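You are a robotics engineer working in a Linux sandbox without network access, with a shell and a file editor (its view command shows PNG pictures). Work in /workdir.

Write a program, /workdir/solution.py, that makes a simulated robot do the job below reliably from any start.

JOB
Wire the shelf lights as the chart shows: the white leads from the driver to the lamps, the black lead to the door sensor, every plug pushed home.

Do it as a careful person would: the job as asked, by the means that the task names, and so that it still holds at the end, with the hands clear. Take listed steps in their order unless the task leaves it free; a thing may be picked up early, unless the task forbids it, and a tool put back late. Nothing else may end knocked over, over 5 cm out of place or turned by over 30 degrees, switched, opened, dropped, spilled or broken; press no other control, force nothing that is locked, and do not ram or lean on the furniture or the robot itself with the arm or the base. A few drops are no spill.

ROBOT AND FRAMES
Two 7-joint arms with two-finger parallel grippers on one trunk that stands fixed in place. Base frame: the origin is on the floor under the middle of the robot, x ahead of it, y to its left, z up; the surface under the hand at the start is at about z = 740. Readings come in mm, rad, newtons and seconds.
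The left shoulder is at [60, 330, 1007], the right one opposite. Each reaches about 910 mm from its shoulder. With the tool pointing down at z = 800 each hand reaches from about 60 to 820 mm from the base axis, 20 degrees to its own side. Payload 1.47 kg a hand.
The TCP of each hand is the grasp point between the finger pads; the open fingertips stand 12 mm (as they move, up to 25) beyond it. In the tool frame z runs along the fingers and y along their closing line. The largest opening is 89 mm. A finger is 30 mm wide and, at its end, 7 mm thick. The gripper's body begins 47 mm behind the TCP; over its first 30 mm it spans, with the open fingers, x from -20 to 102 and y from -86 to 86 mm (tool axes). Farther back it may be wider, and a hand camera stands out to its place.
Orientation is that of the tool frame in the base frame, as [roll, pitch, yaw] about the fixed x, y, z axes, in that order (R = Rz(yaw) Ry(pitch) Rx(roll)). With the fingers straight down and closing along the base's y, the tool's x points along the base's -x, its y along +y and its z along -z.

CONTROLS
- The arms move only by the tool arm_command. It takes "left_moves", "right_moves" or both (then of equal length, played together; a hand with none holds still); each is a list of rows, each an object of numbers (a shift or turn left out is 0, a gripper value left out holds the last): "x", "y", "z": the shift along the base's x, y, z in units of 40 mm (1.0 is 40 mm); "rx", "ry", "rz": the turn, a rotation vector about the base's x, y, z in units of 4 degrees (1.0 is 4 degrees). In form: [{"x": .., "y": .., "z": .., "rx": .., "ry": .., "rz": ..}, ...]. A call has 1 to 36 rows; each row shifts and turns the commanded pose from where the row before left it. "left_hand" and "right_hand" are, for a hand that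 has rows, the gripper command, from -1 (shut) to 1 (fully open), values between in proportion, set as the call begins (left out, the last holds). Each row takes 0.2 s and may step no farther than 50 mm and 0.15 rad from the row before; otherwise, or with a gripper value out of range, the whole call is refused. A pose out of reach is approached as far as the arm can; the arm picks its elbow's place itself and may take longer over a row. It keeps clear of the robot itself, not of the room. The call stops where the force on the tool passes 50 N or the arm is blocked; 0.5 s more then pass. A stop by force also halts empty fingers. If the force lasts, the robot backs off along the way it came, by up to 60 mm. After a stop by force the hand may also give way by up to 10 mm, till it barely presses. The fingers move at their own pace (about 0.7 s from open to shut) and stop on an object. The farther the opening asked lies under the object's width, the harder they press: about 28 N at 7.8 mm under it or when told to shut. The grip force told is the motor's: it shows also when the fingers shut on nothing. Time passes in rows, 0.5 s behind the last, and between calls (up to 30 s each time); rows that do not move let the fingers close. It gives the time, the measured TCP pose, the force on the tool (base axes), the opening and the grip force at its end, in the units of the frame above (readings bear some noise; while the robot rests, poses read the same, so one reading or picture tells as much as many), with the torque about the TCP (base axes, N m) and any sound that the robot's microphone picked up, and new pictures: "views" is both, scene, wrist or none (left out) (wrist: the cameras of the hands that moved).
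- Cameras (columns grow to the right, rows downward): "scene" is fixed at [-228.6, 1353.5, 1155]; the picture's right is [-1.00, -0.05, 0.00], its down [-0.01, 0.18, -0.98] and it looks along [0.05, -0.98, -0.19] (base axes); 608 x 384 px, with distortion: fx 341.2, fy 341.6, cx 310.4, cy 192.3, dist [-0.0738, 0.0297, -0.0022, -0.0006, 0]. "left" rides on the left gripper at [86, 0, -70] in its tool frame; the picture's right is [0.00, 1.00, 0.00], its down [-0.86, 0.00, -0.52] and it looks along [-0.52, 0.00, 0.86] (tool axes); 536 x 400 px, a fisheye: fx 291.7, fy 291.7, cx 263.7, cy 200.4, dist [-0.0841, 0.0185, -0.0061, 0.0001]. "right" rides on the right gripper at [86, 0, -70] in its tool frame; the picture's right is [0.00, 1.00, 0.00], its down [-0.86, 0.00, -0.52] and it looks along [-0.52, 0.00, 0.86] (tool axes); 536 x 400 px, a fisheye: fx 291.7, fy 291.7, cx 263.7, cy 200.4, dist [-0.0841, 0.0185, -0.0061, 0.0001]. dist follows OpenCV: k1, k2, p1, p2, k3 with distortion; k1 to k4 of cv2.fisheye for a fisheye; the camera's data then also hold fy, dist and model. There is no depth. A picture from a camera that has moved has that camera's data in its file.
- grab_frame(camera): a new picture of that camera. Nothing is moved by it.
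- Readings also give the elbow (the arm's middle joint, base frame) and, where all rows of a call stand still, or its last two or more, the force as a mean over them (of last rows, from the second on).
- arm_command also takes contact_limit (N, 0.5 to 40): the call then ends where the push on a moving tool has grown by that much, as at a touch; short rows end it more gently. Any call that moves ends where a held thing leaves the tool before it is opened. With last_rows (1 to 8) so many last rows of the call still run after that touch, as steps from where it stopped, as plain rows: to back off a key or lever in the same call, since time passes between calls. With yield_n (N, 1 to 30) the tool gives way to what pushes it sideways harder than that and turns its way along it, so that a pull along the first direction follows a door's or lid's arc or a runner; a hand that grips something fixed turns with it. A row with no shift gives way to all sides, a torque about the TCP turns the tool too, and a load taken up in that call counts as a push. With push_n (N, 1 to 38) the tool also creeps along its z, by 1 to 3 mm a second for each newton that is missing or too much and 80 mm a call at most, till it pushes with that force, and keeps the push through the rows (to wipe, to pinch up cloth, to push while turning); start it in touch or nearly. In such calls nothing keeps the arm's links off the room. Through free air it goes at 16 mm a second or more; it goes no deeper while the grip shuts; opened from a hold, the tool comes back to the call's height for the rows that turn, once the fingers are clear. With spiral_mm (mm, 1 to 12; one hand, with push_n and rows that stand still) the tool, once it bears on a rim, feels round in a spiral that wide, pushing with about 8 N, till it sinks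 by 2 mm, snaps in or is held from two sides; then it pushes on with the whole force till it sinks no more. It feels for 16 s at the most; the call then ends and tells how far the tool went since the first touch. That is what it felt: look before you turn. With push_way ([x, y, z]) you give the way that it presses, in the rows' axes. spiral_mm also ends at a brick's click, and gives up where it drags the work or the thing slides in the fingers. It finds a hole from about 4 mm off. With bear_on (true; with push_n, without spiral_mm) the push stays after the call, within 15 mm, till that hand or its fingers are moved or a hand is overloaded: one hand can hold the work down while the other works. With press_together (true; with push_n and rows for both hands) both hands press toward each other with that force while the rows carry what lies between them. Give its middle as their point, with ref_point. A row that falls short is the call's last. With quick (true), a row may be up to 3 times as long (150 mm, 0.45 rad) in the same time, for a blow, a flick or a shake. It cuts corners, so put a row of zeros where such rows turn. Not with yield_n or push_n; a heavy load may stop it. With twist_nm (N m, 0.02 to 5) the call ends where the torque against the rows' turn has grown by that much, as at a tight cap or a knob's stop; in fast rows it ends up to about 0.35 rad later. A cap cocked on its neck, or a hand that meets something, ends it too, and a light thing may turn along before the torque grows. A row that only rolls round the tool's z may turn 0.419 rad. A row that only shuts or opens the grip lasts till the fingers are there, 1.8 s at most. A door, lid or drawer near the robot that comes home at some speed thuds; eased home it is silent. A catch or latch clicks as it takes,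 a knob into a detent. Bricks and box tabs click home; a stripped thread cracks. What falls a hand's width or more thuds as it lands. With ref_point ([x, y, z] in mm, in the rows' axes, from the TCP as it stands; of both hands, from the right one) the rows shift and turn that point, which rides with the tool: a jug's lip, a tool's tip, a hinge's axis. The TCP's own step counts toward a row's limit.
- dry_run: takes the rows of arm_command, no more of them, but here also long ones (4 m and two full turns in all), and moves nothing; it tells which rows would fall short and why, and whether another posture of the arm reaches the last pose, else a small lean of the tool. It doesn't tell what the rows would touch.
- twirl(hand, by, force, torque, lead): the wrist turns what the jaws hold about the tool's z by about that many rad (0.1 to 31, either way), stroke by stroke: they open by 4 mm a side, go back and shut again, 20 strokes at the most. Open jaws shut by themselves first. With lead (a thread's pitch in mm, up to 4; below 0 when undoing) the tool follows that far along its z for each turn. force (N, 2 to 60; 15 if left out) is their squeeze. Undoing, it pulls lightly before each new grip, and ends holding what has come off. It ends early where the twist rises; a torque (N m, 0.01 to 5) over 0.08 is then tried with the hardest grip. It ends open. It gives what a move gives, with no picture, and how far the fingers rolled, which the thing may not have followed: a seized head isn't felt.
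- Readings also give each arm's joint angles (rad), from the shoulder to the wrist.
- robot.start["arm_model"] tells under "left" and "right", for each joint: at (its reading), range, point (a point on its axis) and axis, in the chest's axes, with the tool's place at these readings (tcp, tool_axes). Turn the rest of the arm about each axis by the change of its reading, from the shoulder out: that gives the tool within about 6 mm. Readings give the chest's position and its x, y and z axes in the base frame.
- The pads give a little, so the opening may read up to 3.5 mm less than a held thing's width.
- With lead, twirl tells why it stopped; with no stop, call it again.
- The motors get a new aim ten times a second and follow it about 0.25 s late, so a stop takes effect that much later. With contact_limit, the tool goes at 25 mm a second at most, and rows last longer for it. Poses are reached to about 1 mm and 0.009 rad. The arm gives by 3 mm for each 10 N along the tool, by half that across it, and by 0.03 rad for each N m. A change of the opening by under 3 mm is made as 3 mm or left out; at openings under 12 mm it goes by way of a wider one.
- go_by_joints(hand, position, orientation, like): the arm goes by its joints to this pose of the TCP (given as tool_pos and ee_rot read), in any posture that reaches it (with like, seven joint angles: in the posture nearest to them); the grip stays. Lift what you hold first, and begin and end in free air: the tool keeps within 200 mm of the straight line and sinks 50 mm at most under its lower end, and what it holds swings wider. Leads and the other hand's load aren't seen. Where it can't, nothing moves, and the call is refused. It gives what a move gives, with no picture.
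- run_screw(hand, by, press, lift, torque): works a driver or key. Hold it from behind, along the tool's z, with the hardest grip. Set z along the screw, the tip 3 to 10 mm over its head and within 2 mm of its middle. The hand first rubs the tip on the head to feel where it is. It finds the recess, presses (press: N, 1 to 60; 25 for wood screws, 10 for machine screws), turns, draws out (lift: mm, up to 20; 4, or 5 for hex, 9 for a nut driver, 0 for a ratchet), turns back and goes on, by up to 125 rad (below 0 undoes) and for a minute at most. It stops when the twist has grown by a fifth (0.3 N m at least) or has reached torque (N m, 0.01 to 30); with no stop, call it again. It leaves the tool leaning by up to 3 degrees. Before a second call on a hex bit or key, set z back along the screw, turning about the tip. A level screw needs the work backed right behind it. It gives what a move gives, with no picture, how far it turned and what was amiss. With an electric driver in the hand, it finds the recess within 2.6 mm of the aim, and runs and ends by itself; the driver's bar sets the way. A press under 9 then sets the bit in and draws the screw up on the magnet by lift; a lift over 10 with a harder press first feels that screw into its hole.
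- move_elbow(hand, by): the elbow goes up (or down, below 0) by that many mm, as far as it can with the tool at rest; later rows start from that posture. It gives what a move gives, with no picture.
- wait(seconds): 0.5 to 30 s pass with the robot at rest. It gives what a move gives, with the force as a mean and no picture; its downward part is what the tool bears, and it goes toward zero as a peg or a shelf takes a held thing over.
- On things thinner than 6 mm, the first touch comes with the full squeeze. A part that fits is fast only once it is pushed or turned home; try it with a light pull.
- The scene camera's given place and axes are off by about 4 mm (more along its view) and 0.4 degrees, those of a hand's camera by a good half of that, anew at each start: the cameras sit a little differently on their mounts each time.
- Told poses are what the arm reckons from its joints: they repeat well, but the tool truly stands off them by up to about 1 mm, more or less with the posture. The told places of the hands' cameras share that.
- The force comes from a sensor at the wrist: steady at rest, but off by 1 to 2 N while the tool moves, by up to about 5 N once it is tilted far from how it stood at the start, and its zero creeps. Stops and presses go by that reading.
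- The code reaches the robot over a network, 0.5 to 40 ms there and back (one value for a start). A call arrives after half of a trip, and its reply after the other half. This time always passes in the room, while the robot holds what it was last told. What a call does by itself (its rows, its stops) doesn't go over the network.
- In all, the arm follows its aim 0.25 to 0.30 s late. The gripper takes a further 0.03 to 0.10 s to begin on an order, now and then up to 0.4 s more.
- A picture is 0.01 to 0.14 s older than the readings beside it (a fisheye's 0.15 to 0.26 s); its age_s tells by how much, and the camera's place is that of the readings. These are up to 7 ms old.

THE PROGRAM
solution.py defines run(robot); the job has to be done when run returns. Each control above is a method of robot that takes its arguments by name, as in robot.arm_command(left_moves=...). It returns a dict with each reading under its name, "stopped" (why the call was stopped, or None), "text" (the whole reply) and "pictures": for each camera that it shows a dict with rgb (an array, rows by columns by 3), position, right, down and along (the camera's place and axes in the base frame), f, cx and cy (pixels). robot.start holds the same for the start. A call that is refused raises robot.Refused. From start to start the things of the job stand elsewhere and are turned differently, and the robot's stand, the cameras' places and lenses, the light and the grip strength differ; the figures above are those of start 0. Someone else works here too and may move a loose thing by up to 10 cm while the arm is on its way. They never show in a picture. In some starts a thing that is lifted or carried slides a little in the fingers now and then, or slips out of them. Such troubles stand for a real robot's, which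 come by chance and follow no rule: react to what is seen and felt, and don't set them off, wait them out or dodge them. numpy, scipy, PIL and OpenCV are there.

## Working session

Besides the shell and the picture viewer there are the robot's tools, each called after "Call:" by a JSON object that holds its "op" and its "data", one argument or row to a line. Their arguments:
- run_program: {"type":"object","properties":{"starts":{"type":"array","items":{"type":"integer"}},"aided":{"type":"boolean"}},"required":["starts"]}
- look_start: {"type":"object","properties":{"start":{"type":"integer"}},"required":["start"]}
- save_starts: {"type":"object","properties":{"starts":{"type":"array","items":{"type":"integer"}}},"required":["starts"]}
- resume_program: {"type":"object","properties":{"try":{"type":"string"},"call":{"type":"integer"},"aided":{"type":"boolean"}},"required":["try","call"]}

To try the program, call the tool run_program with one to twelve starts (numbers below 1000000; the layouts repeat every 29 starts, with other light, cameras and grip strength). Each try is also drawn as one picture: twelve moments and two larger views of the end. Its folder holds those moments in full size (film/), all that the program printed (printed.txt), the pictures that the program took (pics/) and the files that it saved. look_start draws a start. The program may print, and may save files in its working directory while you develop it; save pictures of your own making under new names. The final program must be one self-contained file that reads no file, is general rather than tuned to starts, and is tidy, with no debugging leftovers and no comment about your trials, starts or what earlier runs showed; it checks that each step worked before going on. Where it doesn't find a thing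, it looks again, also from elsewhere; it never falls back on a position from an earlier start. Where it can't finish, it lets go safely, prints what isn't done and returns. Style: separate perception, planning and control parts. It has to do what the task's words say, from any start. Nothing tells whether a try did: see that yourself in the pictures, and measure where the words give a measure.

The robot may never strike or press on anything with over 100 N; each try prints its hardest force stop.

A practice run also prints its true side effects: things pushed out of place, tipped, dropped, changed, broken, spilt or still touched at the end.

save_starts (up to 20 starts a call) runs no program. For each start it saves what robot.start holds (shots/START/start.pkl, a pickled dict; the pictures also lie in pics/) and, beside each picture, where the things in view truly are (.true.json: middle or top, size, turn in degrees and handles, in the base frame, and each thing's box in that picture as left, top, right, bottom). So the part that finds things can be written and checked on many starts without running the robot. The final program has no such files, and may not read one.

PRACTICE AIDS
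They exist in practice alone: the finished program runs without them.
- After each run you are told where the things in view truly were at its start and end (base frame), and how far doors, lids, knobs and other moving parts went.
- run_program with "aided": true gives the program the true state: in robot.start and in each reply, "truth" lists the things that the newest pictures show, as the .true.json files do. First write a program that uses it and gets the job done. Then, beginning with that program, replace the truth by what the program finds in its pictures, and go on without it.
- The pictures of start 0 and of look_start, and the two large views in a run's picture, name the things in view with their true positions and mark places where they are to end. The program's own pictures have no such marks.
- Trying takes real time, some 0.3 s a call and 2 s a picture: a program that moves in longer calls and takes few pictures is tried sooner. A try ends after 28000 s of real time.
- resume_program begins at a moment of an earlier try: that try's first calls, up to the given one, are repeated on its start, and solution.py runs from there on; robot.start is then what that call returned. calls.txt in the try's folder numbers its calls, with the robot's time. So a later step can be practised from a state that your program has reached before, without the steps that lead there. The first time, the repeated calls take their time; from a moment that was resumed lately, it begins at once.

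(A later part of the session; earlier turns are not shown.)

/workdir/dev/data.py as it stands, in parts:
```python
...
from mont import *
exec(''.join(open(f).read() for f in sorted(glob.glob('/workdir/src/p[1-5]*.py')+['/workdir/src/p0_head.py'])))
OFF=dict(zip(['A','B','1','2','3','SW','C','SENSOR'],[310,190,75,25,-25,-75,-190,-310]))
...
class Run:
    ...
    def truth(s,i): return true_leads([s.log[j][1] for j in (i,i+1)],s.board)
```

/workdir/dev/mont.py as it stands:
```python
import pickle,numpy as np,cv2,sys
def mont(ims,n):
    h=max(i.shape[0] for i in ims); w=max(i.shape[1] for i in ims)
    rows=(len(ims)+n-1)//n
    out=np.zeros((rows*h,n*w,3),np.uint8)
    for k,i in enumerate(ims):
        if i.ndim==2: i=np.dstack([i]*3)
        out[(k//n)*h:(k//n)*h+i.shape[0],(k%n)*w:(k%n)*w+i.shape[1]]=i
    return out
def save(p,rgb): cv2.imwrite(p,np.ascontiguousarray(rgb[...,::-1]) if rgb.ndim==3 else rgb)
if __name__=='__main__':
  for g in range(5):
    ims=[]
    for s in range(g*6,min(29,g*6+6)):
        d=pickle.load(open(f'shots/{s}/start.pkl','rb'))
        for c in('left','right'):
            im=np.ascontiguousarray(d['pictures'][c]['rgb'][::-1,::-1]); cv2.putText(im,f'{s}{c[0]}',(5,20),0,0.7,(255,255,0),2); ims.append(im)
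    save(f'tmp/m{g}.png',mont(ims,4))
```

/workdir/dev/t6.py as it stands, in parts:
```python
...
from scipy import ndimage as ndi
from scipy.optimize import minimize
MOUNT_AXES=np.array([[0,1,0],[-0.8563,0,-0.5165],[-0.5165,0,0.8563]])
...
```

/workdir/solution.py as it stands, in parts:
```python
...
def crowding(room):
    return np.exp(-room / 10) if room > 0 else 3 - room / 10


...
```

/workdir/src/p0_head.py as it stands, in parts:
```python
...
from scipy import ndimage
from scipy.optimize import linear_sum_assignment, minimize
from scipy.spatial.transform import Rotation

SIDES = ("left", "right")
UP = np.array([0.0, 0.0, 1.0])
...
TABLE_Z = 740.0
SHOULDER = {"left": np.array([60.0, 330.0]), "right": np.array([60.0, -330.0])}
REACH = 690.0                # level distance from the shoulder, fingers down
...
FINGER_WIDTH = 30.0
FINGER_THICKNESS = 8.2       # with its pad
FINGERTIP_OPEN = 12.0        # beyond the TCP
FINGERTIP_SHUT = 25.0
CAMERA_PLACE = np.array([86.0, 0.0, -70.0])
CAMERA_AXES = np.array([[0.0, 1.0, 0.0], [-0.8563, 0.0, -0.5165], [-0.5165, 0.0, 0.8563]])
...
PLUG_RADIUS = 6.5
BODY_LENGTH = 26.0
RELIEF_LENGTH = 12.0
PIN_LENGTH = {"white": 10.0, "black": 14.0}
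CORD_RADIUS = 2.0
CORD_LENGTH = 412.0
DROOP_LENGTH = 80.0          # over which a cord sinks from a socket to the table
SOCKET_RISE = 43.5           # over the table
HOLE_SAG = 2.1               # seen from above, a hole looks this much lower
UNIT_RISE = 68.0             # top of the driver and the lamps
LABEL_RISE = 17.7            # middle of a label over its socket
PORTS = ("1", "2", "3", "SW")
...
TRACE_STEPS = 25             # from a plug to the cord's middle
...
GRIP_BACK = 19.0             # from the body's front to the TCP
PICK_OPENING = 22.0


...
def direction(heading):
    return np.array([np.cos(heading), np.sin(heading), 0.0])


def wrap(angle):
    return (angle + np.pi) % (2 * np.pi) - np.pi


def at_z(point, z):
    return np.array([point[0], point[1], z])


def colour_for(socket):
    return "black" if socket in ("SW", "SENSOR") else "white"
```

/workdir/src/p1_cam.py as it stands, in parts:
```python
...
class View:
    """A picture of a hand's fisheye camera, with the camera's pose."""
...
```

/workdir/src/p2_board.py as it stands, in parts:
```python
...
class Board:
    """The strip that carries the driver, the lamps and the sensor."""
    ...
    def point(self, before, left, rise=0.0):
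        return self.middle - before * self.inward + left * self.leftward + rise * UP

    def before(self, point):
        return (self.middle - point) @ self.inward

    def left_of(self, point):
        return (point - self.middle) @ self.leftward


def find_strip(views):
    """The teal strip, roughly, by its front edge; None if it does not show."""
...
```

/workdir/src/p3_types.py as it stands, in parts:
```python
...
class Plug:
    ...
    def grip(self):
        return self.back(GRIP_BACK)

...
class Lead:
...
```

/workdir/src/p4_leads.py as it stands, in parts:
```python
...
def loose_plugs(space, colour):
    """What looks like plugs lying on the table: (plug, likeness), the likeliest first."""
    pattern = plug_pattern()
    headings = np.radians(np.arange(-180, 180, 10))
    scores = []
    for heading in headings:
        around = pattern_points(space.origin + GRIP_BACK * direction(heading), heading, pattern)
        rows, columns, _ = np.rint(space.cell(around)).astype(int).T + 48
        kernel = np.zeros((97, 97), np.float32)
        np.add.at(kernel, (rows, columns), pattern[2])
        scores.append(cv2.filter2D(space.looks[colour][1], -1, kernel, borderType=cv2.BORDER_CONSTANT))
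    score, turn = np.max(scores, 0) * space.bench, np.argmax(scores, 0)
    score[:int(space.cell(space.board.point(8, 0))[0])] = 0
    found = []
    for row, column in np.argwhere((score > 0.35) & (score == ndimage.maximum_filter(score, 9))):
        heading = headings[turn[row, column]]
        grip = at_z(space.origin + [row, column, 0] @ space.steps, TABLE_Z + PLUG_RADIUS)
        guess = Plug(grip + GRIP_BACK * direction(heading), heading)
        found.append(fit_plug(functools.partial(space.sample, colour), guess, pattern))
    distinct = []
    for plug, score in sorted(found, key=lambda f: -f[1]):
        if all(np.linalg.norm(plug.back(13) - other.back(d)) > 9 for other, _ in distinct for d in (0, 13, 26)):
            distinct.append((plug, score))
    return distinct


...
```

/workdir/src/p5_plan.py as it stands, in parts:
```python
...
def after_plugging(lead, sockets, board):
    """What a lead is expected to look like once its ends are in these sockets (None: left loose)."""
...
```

View /workdir/tmp/v.png

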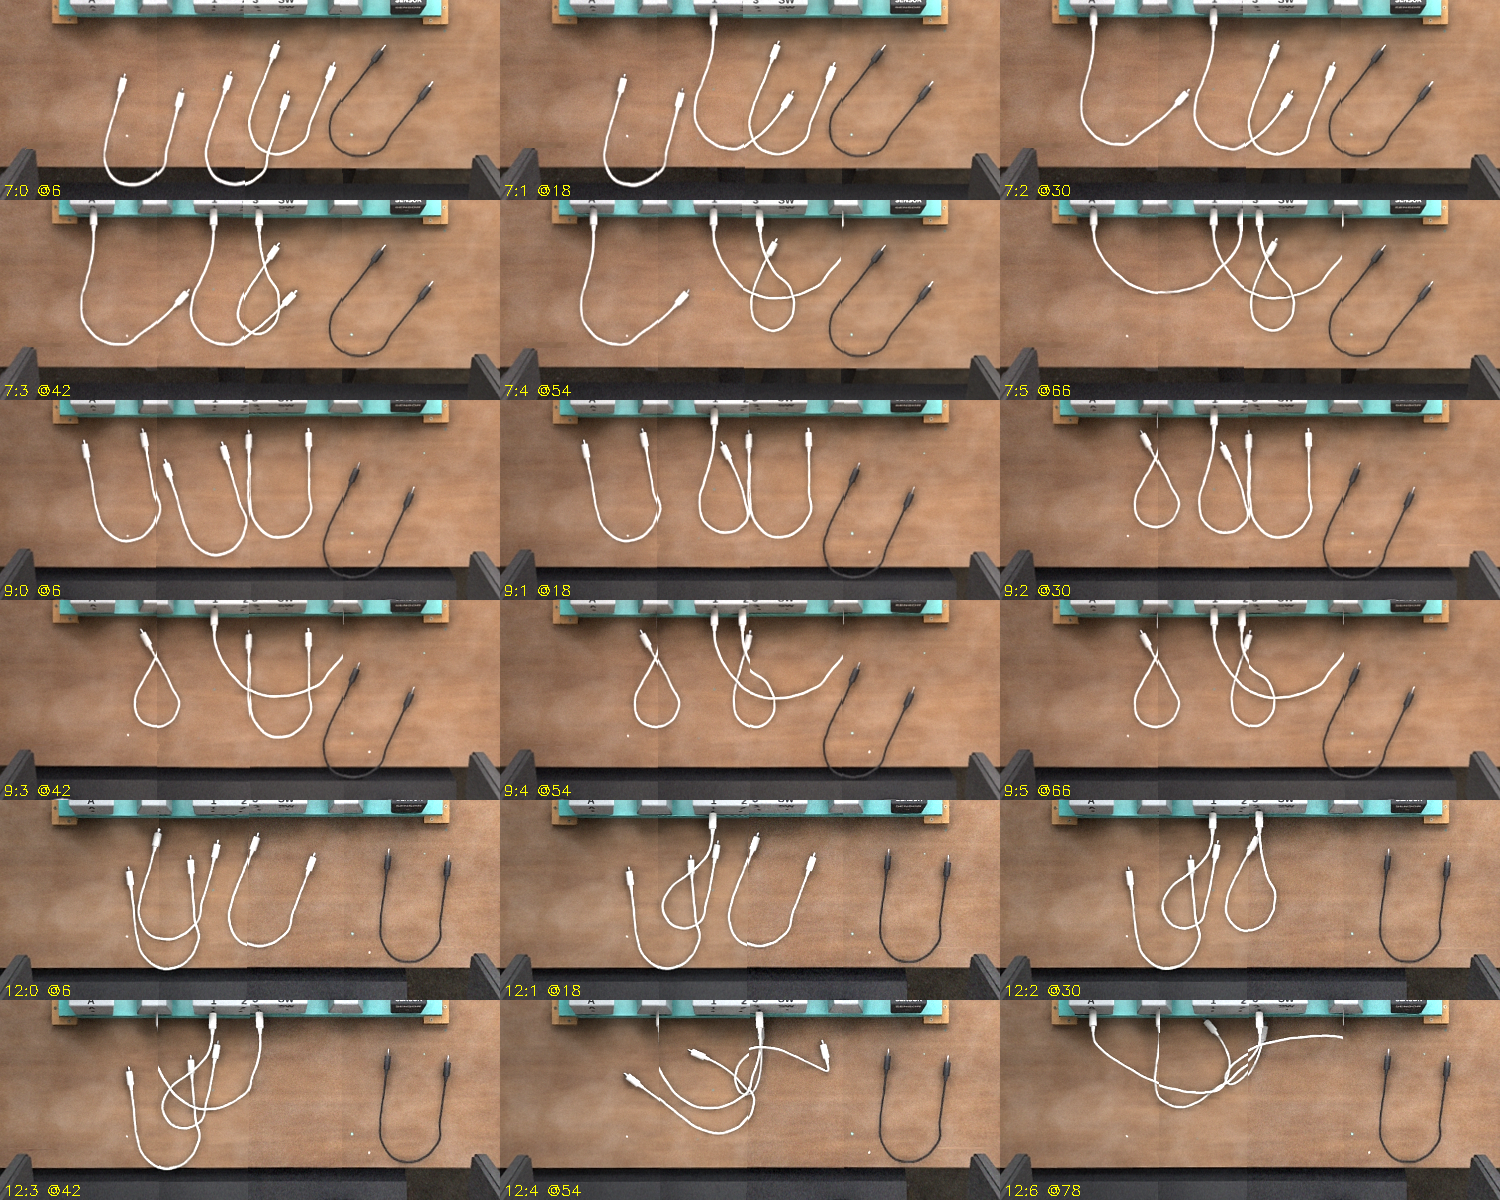

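```bash
cd /workdir && cat > dev/t26.py <<'EOF'
exec(open('dev/data.py').read())
rows=[]
for path in sys.argv[1:]:
    R=Run(path); b=R.board
    TT=[R.truth(i) for i in R.surveys]
    for A,B in zip(TT,TT[1:]):
        if len(A)!=len(B): continue
        for (c,pa),(c2,pb) in zip(A,B):
            if len(pa)!=2 or len(pb)!=2 or any(p.socket for p in pa) or sum(bool(p.socket) for p in pb)!=1: continue
            e=0 if pb[0].socket else 1; s=pb[e]; o0,o1=pa[1-e],pb[1-e]
            pred=after_plugging(Lead(c,pa,None),[s.socket if k==e else None for k in (0,1)],b).plugs[1-e]
            rows.append((np.linalg.norm(o0.grip-s.grip),o0.grip[1]-s.grip[1],b.before(o0.grip),*(o1.grip-o0.grip)[:2],np.degrees(o0.heading),np.degrees(o1.heading),np.degrees(pred.heading),*(s.grip-pa[e].grip)[:2]))
print('dist dy before | moved xy | h0 h1 pred | carried xy')
for r in sorted(rows): print(*['%5.0f'%x for x in r])
EOF
python3 dev/t26.py runs/011_*
```

```text
dist dy before | moved xy | h0 h1 pred | carried xy
   52    21    55     0    -3    11    28     7    54  -139
   57    19    63     1     1   -20   -26    -5    80    94
   58   -21    58    -1     3     1   -15    -3    37   141
   65    -6    76    -0    -1   -13   -10    -6    30  -112
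   66   -33    64     1    -1    25    31     5    94   -76
   69    24    73     1     2   -15   -25    -2    85    92
   73   -22    77    -1     5   -21   -34   -12   101   134
   76   -25    80     1    -2    17    26     3    97   -90
   80    59    59     0     2     2    -7     9    37    61
   87    10    97     1     5     7    -8     5    63   109
   90    14   100     1   -12   -22    19    -6    35  -124
   91    34    95     1     4   -10   -22     2    97    84
   93    79    52     0     0   -14   -15     5    63    38
  108   -95    53     0    -0     8    10    -9    52   -24
  114    91    79     2     1   -58   -60   -10   172     6
  117   -68   107     2    -2    17    23    -5   120   -44
  120    92    87     1     1    10     6    18    48    26
  121    61   116     3     4    -8   -17     8   114    58
  122   -50   124    -0    -4   -26   -16   -20    51   -58
  129    52   131     2     4    10    -2    14    90    67
  130   -34   140     0     1    10    11    -3   154   -64
  131   -83   114    -0    -1    -6    -4   -17    55    11
  132   117    65     1    -0   -28   -25     5   102   -11
  142   -54   145    15   -13     8     8    -8   142   -64
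  149   108   115    -0     1    20    17    26    54     5
  153   -86   140    -0    -2   -21   -15   -25    78   -26
  154   -63   159    -0    -5   -26   -16   -25    82   -45
  164   148    78     1     1   -14   -12    15    88   -31
  167   152    77     3    -1   -18     3    13    95   -38
  167   120   129     0     1    13    13    26    83    -3
  172  -161    66     2     2    28    -3   -10   103    55
  174   169    40     0    -3     2     2    21    59   -40
  180  -163    85     0    -0    -6   -12   -25    53    44
  193  -131   157    -0    -3   -28   -24   -37    98    -3
  199   137   158    -0     1    32    30    39    76   -35
  201   162   133     7     0   -21    21    18   139   -49
  203   167   129     1     1     8    23    30    92   -48
  211   174   133     0     0    34    34    41   108    13
  211   154   159     0     1    24    32    38    92   -44
  217  -142   179     4    -4   -18   -32   -37   121    29
  223  -212    79    54   -24    65    40    -0   113    81
  226  -214    81    12   -12    26     5   -16   115   111
  232  -168   175     4    -2   -14   -41   -38   127    53
  271   230   156     0     0    23    23    44   143   -64
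  275  -259   104     2     2   -12   -43   -37    59   142
```

```bash
cd /workdir && cat > src/p3_types.py <<'EOF'
# =============================================================================
# Perception: the leads
# =============================================================================

@dataclass
class Plug:
    front: np.ndarray           # middle of the body's front face
    heading: float
    socket: str = None          # the socket that its pin is in

    @classmethod
    def lying(cls, grip, heading):
        return cls(at_z(grip, TABLE_Z + PLUG_RADIUS) + GRIP_BACK * direction(heading), wrap(heading))

    def back(self, distance):
        return self.front - distance * direction(self.heading)

    @property
    def grip(self):
        return self.back(GRIP_BACK)

    @property
    def tail(self):
        return self.back(BODY_LENGTH + RELIEF_LENGTH)


@dataclass(eq=False)
class Lead:
    colour: str
    plugs: list
    cord: np.ndarray            # evenly spaced points from the first plug's tail to the second's
    seen: bool = True           # or only foreseen

    def cord_from(self, end):
        return self.cord[::-1] if end else self.cord

    def plug_spheres(self, end):
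        """Rows (x, y, z, radius) that fill a plug."""
        plug = self.plugs[end]
        body = [(*plug.back(d), PLUG_RADIUS) for d in (3, 10, 17, 23)]
        return np.array(body + [(*plug.back(d), 3.0) for d in (2 - PIN_LENGTH[self.colour], -4, 30, 35)])

    def spheres_beyond(self, end, first):
        """Rows that fill the lead from a cord point, counted from one end, on to the other end."""
        return np.vstack([np.insert(self.cord_from(end)[first:], 3, CORD_RADIUS, 1), self.plug_spheres(1 - end)])

    @functools.cached_property
    def spheres(self):
        return np.vstack([self.plug_spheres(0), self.spheres_beyond(0, 0)])


EOF
cat > src/p5_plan.py <<'EOF'
# =============================================================================
# Planning
# =============================================================================

@dataclass
class Step:
    """One end of a lead is taken, at its plug or at its cord, and brought somewhere."""
    lead: Lead
    end: int
    target: Plug                # where that end's plug is to be
    cord_point: int = None      # where the cord is taken, if the plug can't be

    @property
    def plug(self):
        return self.lead.plugs[self.end]

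    def hold(self):
        """Where the fingers close, and the heading that they close across."""
        if self.cord_point is None:
            return self.plug.grip, self.plug.heading
        ahead, place, behind = self.lead.cord_from(self.end)[self.cord_point + np.array([-2, 0, 2])]
        return place, np.arctan((ahead - behind)[1] / ((ahead - behind)[0] + 1e-9))

    def way(self):
        """Where the fingers close, and where they open again."""
        place = self.hold()[0]
        return place, place + self.target.grip - self.plug.grip

    def hand(self):
        return min(SIDES, key=lambda side: stretch(side, self.way()))


def stretch(side, points):
    return max(np.linalg.norm(point[:2] - SHOULDER[side]) for point in points)


def hindrance(place, heading, spheres, doubt):
    """The cost of what lies where the fingers come down, its place known to within doubt.

    They may land on a flat cord. A raised one needs more room than a plug does: the
    knuckles are wider, and a plug lifted under it hooks it.
    """
    offset = spheres[:, :3] - place
    raised = np.clip((spheres[:, 2] - TABLE_Z - 10) / 20, 0, 1)
    along = np.abs(offset @ direction(heading)) - FINGER_WIDTH / 2 - 18 * raised
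    across = np.abs(offset @ direction(heading + np.pi / 2)) - PICK_OPENING / 2 - FINGER_THICKNESS - 6 * raised
    gaps = np.hypot(along.clip(0), across.clip(0)) + np.maximum(along, across).clip(None, 0) - spheres[:, 3]
    flat = spheres[:, 2] + spheres[:, 3] < TABLE_Z + 12.5
    return float((np.where(flat, 1.0, BLOCKED) * expit((1 - gaps) / doubt)).max())


def expected_lead(colour, plugs):
    """A lead whose cord bows between these plugs as a springy cord does."""
    t = np.linspace(0, 1, 60)[:, None]
    a, b = (plug.tail for plug in plugs)
    short, long = 0.0, CORD_LENGTH
    for _ in range(8):
        handle = (short + long) / 2
        c, d = (plug.tail - handle * direction(plug.heading) for plug in plugs)
        curve = (1 - t) ** 3 * a + 3 * t * (1 - t) ** 2 * c + 3 * t * t * (1 - t) * d + t ** 3 * b
        run = np.append(0, np.linalg.norm(np.diff(curve, axis=0), axis=1).cumsum())
        short, long = (handle, long) if run[-1] < CORD_LENGTH else (short, handle)
    marks = np.linspace(0, run[-1], 2 * TRACE_STEPS + 2)
    floor = TABLE_Z + CORD_RADIUS
    sag = np.exp(-(marks / DROOP_LENGTH) ** 2)
    cord = [np.interp(marks, run, curve[:, 0]), np.interp(marks, run, curve[:, 1]),
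            floor + (a[2] - floor) * sag + (b[2] - floor) * sag[::-1]]
    return Lead(colour, plugs, np.transpose(cord), seen=False)


def trailing(plug, leader):
    """How a loose plug lies once its lead's other plug has been brought to a new place."""
    away = at_z(plug.grip - leader.grip, 0)
    grip = plug.grip - away * max(0, 1 - FREE_SPAN / (np.linalg.norm(away) + 1e-9))
    x, y, _ = grip - leader.back(300)
    return Plug.lying(grip, plug.heading + 0.35 * wrap(np.arctan2(y, x) - plug.heading))


def outcome(step):
    """What the lead is expected to look like after a step."""
    other = step.lead.plugs[1 - step.end]
    other = other if other.socket else trailing(other, step.target)
    return expected_lead(step.lead.colour, [other, step.target] if step.end else [step.target, other])


class Planner:
    """Finds the order of work that leaves the fingers the most room; white leads come first."""

    def __init__(self, board, wiring, missed):
        self.board = board
        self.partner = {**wiring, **{load: port for port, load in wiring.items()}}
        self.missed = missed    # places where the fingers have failed to get a hold
        self.finished = {}
        self.plugging = functools.cache(self._plugging)
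        self.crowding = functools.cache(self._crowding)
        self.best_order = functools.cache(self._best_order)

    def seated(self, name):
        return Plug(self.board.sockets[name], self.board.heading, name)

    def effort(self, step):
        """The cost of a step, leaving the other leads aside."""
        (place, heading), way = step.hold(), step.way()
        cost = np.linalg.norm(way[1] - way[0]) / 300 + BLOCKED * (stretch(step.hand(), way) > REACH)
        cost += max(0, np.linalg.norm(step.lead.plugs[1 - step.end].grip - step.target.grip) - FREE_SPAN) / 50
        cost += 3 * sum(np.linalg.norm(place - miss) < 12 for miss in self.missed)
        if step.plug.socket:
            return cost
        turn = wrap(heading - self.board.heading)
        wall_room = self.board.before(place) - FINGER_WIDTH / 2 * abs(np.cos(turn)) - KNUCKLE_SPAN * abs(np.sin(turn))
        cost += BLOCKED * ((wall_room < 0) + (abs(turn) > WIDEST_TURN))
        own = step.lead.spheres_beyond(step.end, (step.cord_point or 0) + 10)
        return cost + hindrance(place, heading, own, 1.5 if step.lead.seen else 7)

    def _plugging(self, lead, end, name):
        """The step that plugs an end in, its effort, and the lead afterwards."""
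        step = Step(lead, end, self.seated(name))
        cost, other = self.effort(step), lead.plugs[1 - end]
        if other.socket:
            names = frozenset((name, other.socket))
            return step, cost, self.finished.get(names) or self.finished.setdefault(names, outcome(step))
        onward = np.sign(self.board.left_of(self.board.sockets[self.partner[name]]) - self.board.left_of(step.target.front))
        spread = onward * (other.grip - step.target.front) @ self.board.leftward
        return step, cost + BLOCKED * expit((30 - spread) / 8), outcome(step)

    def _crowding(self, lead, end, other):
        plug = lead.plugs[end]
        return hindrance(plug.grip, plug.heading, other.spheres, 1.5 if lead.seen and other.seen else 7)

    def choices(self, leads):
        taken = {plug.socket for lead in leads for plug in lead.plugs}
        unfinished = [lead for lead in leads if not all(plug.socket for plug in lead.plugs)]
        for lead in [lead for lead in unfinished if lead.colour == "white"] or unfinished:
            for end, plug in enumerate(lead.plugs):
                other = lead.plugs[1 - end].socket
                for name, partner in self.partner.items():
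                    fits = partner == other if other else partner not in taken
                    if fits and not plug.socket and name not in taken and colour_for(name) == lead.colour:
                        yield lead, end, name

    def _best_order(self, leads):
        """The cheapest way to plug in all loose ends: its cost, and (cost, lead's number, step) for each."""
        best = (np.inf, [])
        for lead, end, name in self.choices(leads):
            step, cost, after = self.plugging(lead, end, name)
            cost += sum(self.crowding(lead, end, other) for other in leads if other is not lead)
            if cost < best[0]:
                later, steps = self.best_order(tuple(after if other is lead else other for other in leads))
                if cost + 0.97 * later < best[0]:
                    best = (cost + 0.97 * later, [(cost, leads.index(lead), step)] + steps)
        return best if best[1] else (0.0, [])

    def detour_cost(self, step, leads):
        """The cost of a step that leaves a plug on the table, with all the work after it."""
        others = np.vstack([lead.spheres for lead in leads if lead is not step.lead])
        cost = self.effort(step)
        if not step.plug.socket:
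            cost += hindrance(*step.hold(), others, 1.5)
        cost += hindrance(step.way()[1], step.target.heading, others, 4)
        after = outcome(step)
        return cost + self.best_order(tuple(after if lead is step.lead else lead for lead in leads))[0]

    def moves_aside(self, lead, end):
        """Steps that lay a plug down elsewhere."""
        other = lead.plugs[1 - end]
        for before, aside in itertools.product((65, 110, 160), range(-140, 141, 35)):
            grip = self.board.point(before, self.board.left_of(lead.plugs[end].grip) + aside)
            if 60 < np.linalg.norm((grip - other.grip)[:2]) < FREE_SPAN:
                yield Step(lead, end, trailing(Plug.lying(grip, self.board.heading), other))

    def drags(self, lead, end, leads):
        """Steps that draw a plug out of a tight place by its cord."""
        plug = lead.plugs[end]
        others = np.vstack([other.spheres for other in leads if other is not lead])
        holds = [Step(lead, end, plug, point) for point in range(3, TRACE_STEPS)]
        hold = min(holds, key=lambda step: self.effort(step) + hindrance(*step.hold(), others, 3)
                   + 0.08 * step.cord_point + 0.1 * max(0, step.hold()[0][2] - TABLE_Z - 10))
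        x, y, _ = hold.hold()[0] - plug.grip
        for turn, length in itertools.product((-1.2, -0.6, 0, 0.6, 1.2), (45, 80)):
            way = np.arctan2(y, x) + turn
            grip = plug.grip + length * direction(way)
            if 45 < self.board.before(grip) < 220:
                heading = plug.heading + 0.4 * wrap(way + np.pi - plug.heading)
                yield Step(lead, end, Plug.lying(grip, heading), hold.cord_point)

    def best_move_aside(self, lead, end, leads):
        return min(self.moves_aside(lead, end), key=lambda step: self.detour_cost(step, leads))

    def misplaced(self, leads):
        """{socket: (lead, end)} of the plugs that can't stay where they are."""
        holder = {plug.socket: (lead, end) for lead in leads for end, plug in enumerate(lead.plugs) if plug.socket}
        return {name: (lead, end) for name, (lead, end) in holder.items()
                if lead.plugs[1 - end].socket not in (None, self.partner[name])
                or holder.get(self.partner[name], (lead,))[0] is not lead}

    def next_step(self, leads, home, detours):
        """What to do now, or None if all is done; home lists the sockets known to be home, oldest first."""
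        wrong = self.misplaced(leads)
        if wrong:
            newest = max(wrong, key=lambda name: home.index(name) if name in home else len(home))
            return self.best_move_aside(*wrong[newest], leads)
        cost, order = self.best_order(leads)
        if not order:
            return next((Step(lead, end, plug) for lead in leads for end, plug in enumerate(lead.plugs)
                         if plug.socket not in home), None)
        options = [(cost, order[0][2])]
        for step_cost, number, step in sorted(order, key=lambda entry: -entry[0])[:2]:
            if step_cost > DETOUR:
                lead = leads[number]
                end = min((0, 1), key=lambda e: np.linalg.norm(lead.plugs[e].grip - step.plug.grip))
                for detour in [*self.moves_aside(lead, end), *self.drags(lead, end, leads)]:
                    extra = DETOUR * (1 + 0.15 * detours + (detour.cord_point is not None))
                    options.append((extra + self.detour_cost(detour, leads), detour))
        return min(options, key=lambda option: option[0])[1]


EOF
python3 - <<'EOF'
s=open('src/p0_head.py').read()
s=s.replace("from scipy.spatial.transform import Rotation\n","from scipy.spatial.transform import Rotation\nfrom scipy.special import expit\n")
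s=s.replace("from scipy.optimize import linear_sum_assignment, minimize","from scipy.optimize import minimize")
s=s.replace("FINGERTIP_SHUT = 25.0\n","KNUCKLE_SPAN = 40.0          # to each side, level with the tops of the units\nWIDEST_TURN = 2.2            # of a hand, from straight ahead\n")
s=s.replace("UNIT_RISE = 68.0             # top of the driver and the lamps\n","")
s=s.replace("DROOP_LENGTH =","FREE_SPAN = 300.0            # with its plugs farther apart, a lead pulls\nDROOP_LENGTH =")
s=s.replace('''PICK_OPENING = 22.0
''','''GRIP_RISE = 19.2             # from the plug's axis up to the TCP
PICK_OPENING = 22.0
HOVER_RISE = 68.5            # of the TCP over a plug, for a close look
CARRY_Z = 828.0
TRAVEL_Z = 900.0
SEATING_PUSH = 22.0          # N

# Costs in planning; carrying a plug for 300 mm costs 1.
BLOCKED = 6.0
DETOUR = 1.2
MOST_STEPS = 30
''')
open('src/p0_head.py','w').write(s)
s=open('src/p4_leads.py').read()
s=s.replace('''        heading = headings[turn[row, column]]
        grip = at_z(space.origin + [row, column, 0] @ space.steps, TABLE_Z + PLUG_RADIUS)
        guess = Plug(grip + GRIP_BACK * direction(heading), heading)
''','''        guess = Plug.lying(space.origin + [row, column, 0] @ space.steps, headings[turn[row, column]])
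''')
open('src/p4_leads.py','w').write(s)
EOF
cat > dev/t12.py <<'EOF'
import sys,pickle,glob,time,json; sys.path.insert(0,'dev')
from mont import *
exec(''.join(open(f).read() for f in sorted(glob.glob('src/p[01235]*.py'))))
OFF=dict(zip(['A','B','1','2','3','SW','C','SENSOR'],[310,190,75,25,-25,-75,-190,-310]))
for s in map(int,sys.argv[1:]):
    st=pickle.load(open(f'shots/{s}/start.pkl','rb'))
    strip=find_strip([View(st['pictures'][h]) for h in SIDES])
    board=Board(np.round(strip.middle/[50,50,1])*[50,50,1],0.0); board.sockets={n:board.point(0,o,43.5) for n,o in OFF.items()}
    L={}
    for c in ('left','right','scene'):
        d=json.load(open(f'shots/{s}/pics/000_{c}.true.json'))['things']
        for t in d:
            if t['name'].endswith('lead'): cur=L.setdefault(tuple(t['centre']),(t['name'].split()[0],{}))
            elif t['name'].endswith('plug'): cur[1][tuple(t['centre'])]=t['yaw']
    if any(len(v[1])!=2 for v in L.values()) or len(L)!=4: print(s,'incomplete',[len(v[1]) for v in L.values()]); continue
    leads=[expected_lead(c,[Plug(np.array(p)+direction(np.radians(y+90))*(14 if c=='white' else 12),wrap(np.radians(y+90))) for p,y in ps.items()]) for c,ps in L.values()]
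    out=[]; home=[]; det=0; T=[]
    for it in range(14):
        leads=tuple(Lead(l.colour,l.plugs,l.cord) for l in leads)
        t=time.time(); P=Planner(board,{'1':'C','2':'A','3':'B','SW':'SENSOR'},[]); step=P.next_step(leads,home,det); T.append(time.time()-t)
        if step is None: break
        h=P.effort(step)+hindrance(*step.hold(),np.vstack([x.spheres for x in leads if x is not step.lead]),5)
        if step.target.socket: home.append(step.target.socket)
        else: det+=1
        out.append(f"{board.left_of(step.plug.grip):.0f}>{step.target.socket or ('~' if step.cord_point else '')+'[%.0f,%.0f]'%(board.before(step.target.grip),board.left_of(step.target.grip))}"+(f'({h:.1f})' if h>1.2 else ''))
        leads=[outcome(step) if l is step.lead else l for l in leads]
    print(s,round(max(T),1),' '.join(out),flush=True)
EOF
export OMP_NUM_THREADS=1; seq 0 28 | xargs -P2 -n15 python3 dev/t12.py | sort -n
```

```text
0 1.3 106>B -61>1 -12>3 -181>C 369>2(1.2) 259>A -244>SW -347>SENSOR
1 3.6 -218>[110,-253] 56>2 -23>1 -142>C 136>3(1.4) 173>A 237>B(1.2) -253>SW -336>SENSOR
2 0.1 -195>C 29>3 355>A -82>1 135>B 247>2 -199>SW -323>SENSOR
3 0.1 349>A -1>C 55>3 -121>1 229>2 163>B -251>SW -356>SENSOR
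4 3.0 -188>[160,-223] 106>B -20>1 -2>3 -139>C 402>2(1.3) 284>A -223>SW -307>SENSOR
5 0.1 -187>C 137>B 354>A 24>3 -70>1 242>2 -251>SW -371>SENSOR
6 0.1 -146>C 54>B -63>3 -36>1 368>2 260>A -402>SW -286>SENSOR
7 2.0 46>1 257>A 142>2 -159>B(1.2) -47>3 -67>C -252>SW -342>SENSOR
8 1.1 -139>[65,-104] -60>C 22>3 59>1 197>2 136>B 317>A -104>SW -259>SENSOR
9 1.0 329>A 4>C 50>3 211>2 165>B -116>1 -205>SW(1.3) -314>SENSOR
10 1.6 36>B -73>1 -83>3 -179>C 386>2(1.2) 277>A -128>SW -246>SENSOR
11 2.0 314>A 35>1 204>2 -155>B -84>C -53>3(1.4) -358>SW -253>SENSOR
12 0.1 -6>C 69>3 117>2 238>A 187>B -119>1 -392>SW -273>SENSOR
13 1.1 -144>[65,-109] -41>C 38>3 71>1 157>B 362>2 262>A -109>SW -263>SENSOR
14 0.1 355>A -30>1 13>3 241>2 132>B -144>C -246>SW -365>SENSOR
15 2.9 354>A 100>1 234>2 -176>B(1.2) -17>C -63>3 -361>SENSOR -241>SW
16 0.1 336>A 95>3 -67>1 -184>C 224>2 214>B -258>SW -363>SENSOR
17 0.1 -3>3 -190>C 356>A -79>1 107>B 246>2 -376>SW -257>SENSOR
18 1.1 -36>1 1>3 305>A 191>2 121>B -155>C -218>SW -319>SENSOR
19 1.6 46>2 -30>1 -141>C 312>3 166>A(1.4) 206>B -243>SW -358>SENSOR
20 3.2 -36>1 27>3 146>B -139>C 374>2(1.3) 256>A -219>SW -318>SENSOR
21 1.5 -152>C -38>1 180>2 107>3(1.7) 179>B 309>A -394>SW -276>SENSOR
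22 1.0 -206>[160,-206] 339>A -9>C 42>3 219>2 157>B -118>1 -206>SW -323>SENSOR
23 2.8 -157>[65,-122] 314>A 79>1 207>2 10>B(1.2) -39>C -91>3 -122>SW -275>SENSOR
24 0.1 300>A -25>1 24>3 191>2 134>B -145>C -231>SW -341>SENSOR
25 2.0 45>2 -30>1 -143>C 332>3(1.2) 157>A 213>B -345>SENSOR -246>SW
26 0.1 -14>3 335>A -153>C 217>2 106>B -50>1 -372>SW -272>SENSOR
27 0.9 -195>[65,-90] 323>A -33>1 2>3 204>2 122>B -150>C -90>SW -302>SENSOR
28 0.1 2>3 329>A -78>1 122>B -204>C 230>2 -266>SW -366>SENSOR
```

```bash
cd /workdir && python3 - <<'EOF'
s=open('src/p3_types.py').read()
s=s.replace('''    def plug_spheres(''','''    def bows_left(self, end):
        """Whether the cord bows from this end to the left, as from the right end of a U."""
        x, y, _ = np.diff(self.cord_from(end)[::3], axis=0).T
        return wrap(np.diff(np.arctan2(y, x))).sum() < 0

    def plug_spheres(''')
open('src/p3_types.py','w').write(s)
s=open('src/p5_plan.py').read()
old=s[s.index("        onward = np.sign("):s.index("    def _crowding")]
s=s.replace(old,'''        cost += self.crossing(step, other.grip) + self.crossing(step, self.board.sockets[self.partner[name]])
        return step, cost, outcome(step)

''')
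s=s.replace('''    def _plugging(self''','''    def crossing(self, step, other_end):
        """The cost of bringing a plug over its lead's other end, which ties a loop."""
        spread = (other_end - step.target.grip) @ self.board.leftward
        return BLOCKED * expit((30 - (spread if step.lead.bows_left(step.end) else -spread)) / 8)

    def _plugging(self''')
s=s.replace('''        cost = self.effort(step)
        if not step.plug.socket:
            cost += hindrance(*step.hold(), others, 1.5)
''','''        cost = self.effort(step) + self.crossing(step, step.lead.plugs[1 - step.end].grip)
        if not step.plug.socket:
            cost += hindrance(*step.hold(), others, 1.5)
''')
open('src/p5_plan.py','w').write(s)
EOF
export OMP_NUM_THREADS=1; seq 0 28 | xargs -P2 -n15 python3 dev/t12.py | sort -n
```

```text
0 1.2 106>B -61>1 -12>3 -181>C 369>A 259>2 -244>SW -347>SENSOR
1 2.1 -218>[110,-253] 56>2 -23>1 -142>C 136>3(1.4) 173>A 237>B(1.2) -253>SW -336>SENSOR
2 0.1 -195>C 29>3 355>A -82>1 135>B 247>2 -199>SW -323>SENSOR
3 2.5 55>[110,-50] -1>1 -50>3 -121>C 349>A 229>2 163>B -251>SW -356>SENSOR
4 2.4 -188>[160,-223] 106>B -20>1 -2>3 -139>C 284>2(2.6) 322>A -223>SW -307>SENSOR
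5 0.1 -187>C 137>B 354>A 24>3 -70>1 242>2 -251>SW -371>SENSOR
6 0.7 -146>C 54>B -63>3 -36>1 368>A 260>2 -286>SW(1.5) -365>SENSOR
7 1.4 257>A 46>B -47>1 -65>3 -159>C 142>2(1.6) -252>SW -342>SENSOR
8 0.6 -139>[65,-104] -60>C 22>3 59>1 197>2 136>B 317>A -104>SW -259>SENSOR
9 2.4 4>[65,109] 329>A 50>3 109>1 -116>C 211>2 165>B -205>SW(1.3) -314>SENSOR
10 1.2 36>B -73>1 -83>3 -179>C 277>2(2.4) 315>A -128>SW -246>SENSOR
11 1.2 314>A -84>C 35>1 204>2 -53>B(3.0) -103>3 -358>SENSOR -253>SW
12 1.8 69>[65,-71] -119>C -6>1 117>2 -71>3 238>A 187>B -273>SW(1.4) -363>SENSOR
13 0.7 -144>[65,-109] -41>C 38>3 71>1 157>B 362>A 262>2 -109>SW -263>SENSOR
14 0.1 355>A -30>1 13>3 241>2 132>B -144>C -246>SW -365>SENSOR
15 2.0 354>A 100>B -63>1 234>2(1.3) -17>3 -176>C -361>SENSOR -241>SW
16 0.1 336>A 95>3 -67>1 -184>C 224>2 214>B -258>SW -363>SENSOR
17 0.3 -3>3 -190>C 356>A -79>1 107>B 246>2 -257>SW(1.3) -353>SENSOR
18 0.5 -36>1 1>3 305>A 191>2 121>B -155>C -218>SW -319>SENSOR
19 2.5 -30>[65,110] 46>3 110>1 206>2(1.3) 166>B 308>A -141>C -243>SW -358>SENSOR
20 1.1 -36>1 27>3 146>B -139>C 374>A 256>2 -219>SW -318>SENSOR
21 2.0 -152>C -38>1 180>2 107>3(1.7) 179>B 309>A -276>SW(1.4) -362>SENSOR
22 2.5 -206>[160,-206] 42>[110,-63] -9>1 -63>3 -118>C 339>A 219>2 157>B -206>SW -323>SENSOR
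23 1.9 -157>[65,-122] 314>A 79>1 207>2 10>B(1.2) -39>C -91>3 -122>SW -275>SENSOR
24 0.1 300>A -25>1 24>3 191>2 134>B -145>C -231>SW -341>SENSOR
25 2.2 45>[65,-95] 332>A -30>1 213>2 157>B -95>3 -143>C -345>SENSOR -246>SW
26 0.5 -14>3 335>A -153>C 217>2 106>B -50>1 -272>SW(1.2) -349>SENSOR
27 0.6 -195>[65,-90] 323>A -33>1 2>3 204>2 122>B -150>C -90>SW -302>SENSOR
28 0.1 2>3 329>A -78>1 122>B -204>C 230>2 -266>SW -366>SENSOR
```

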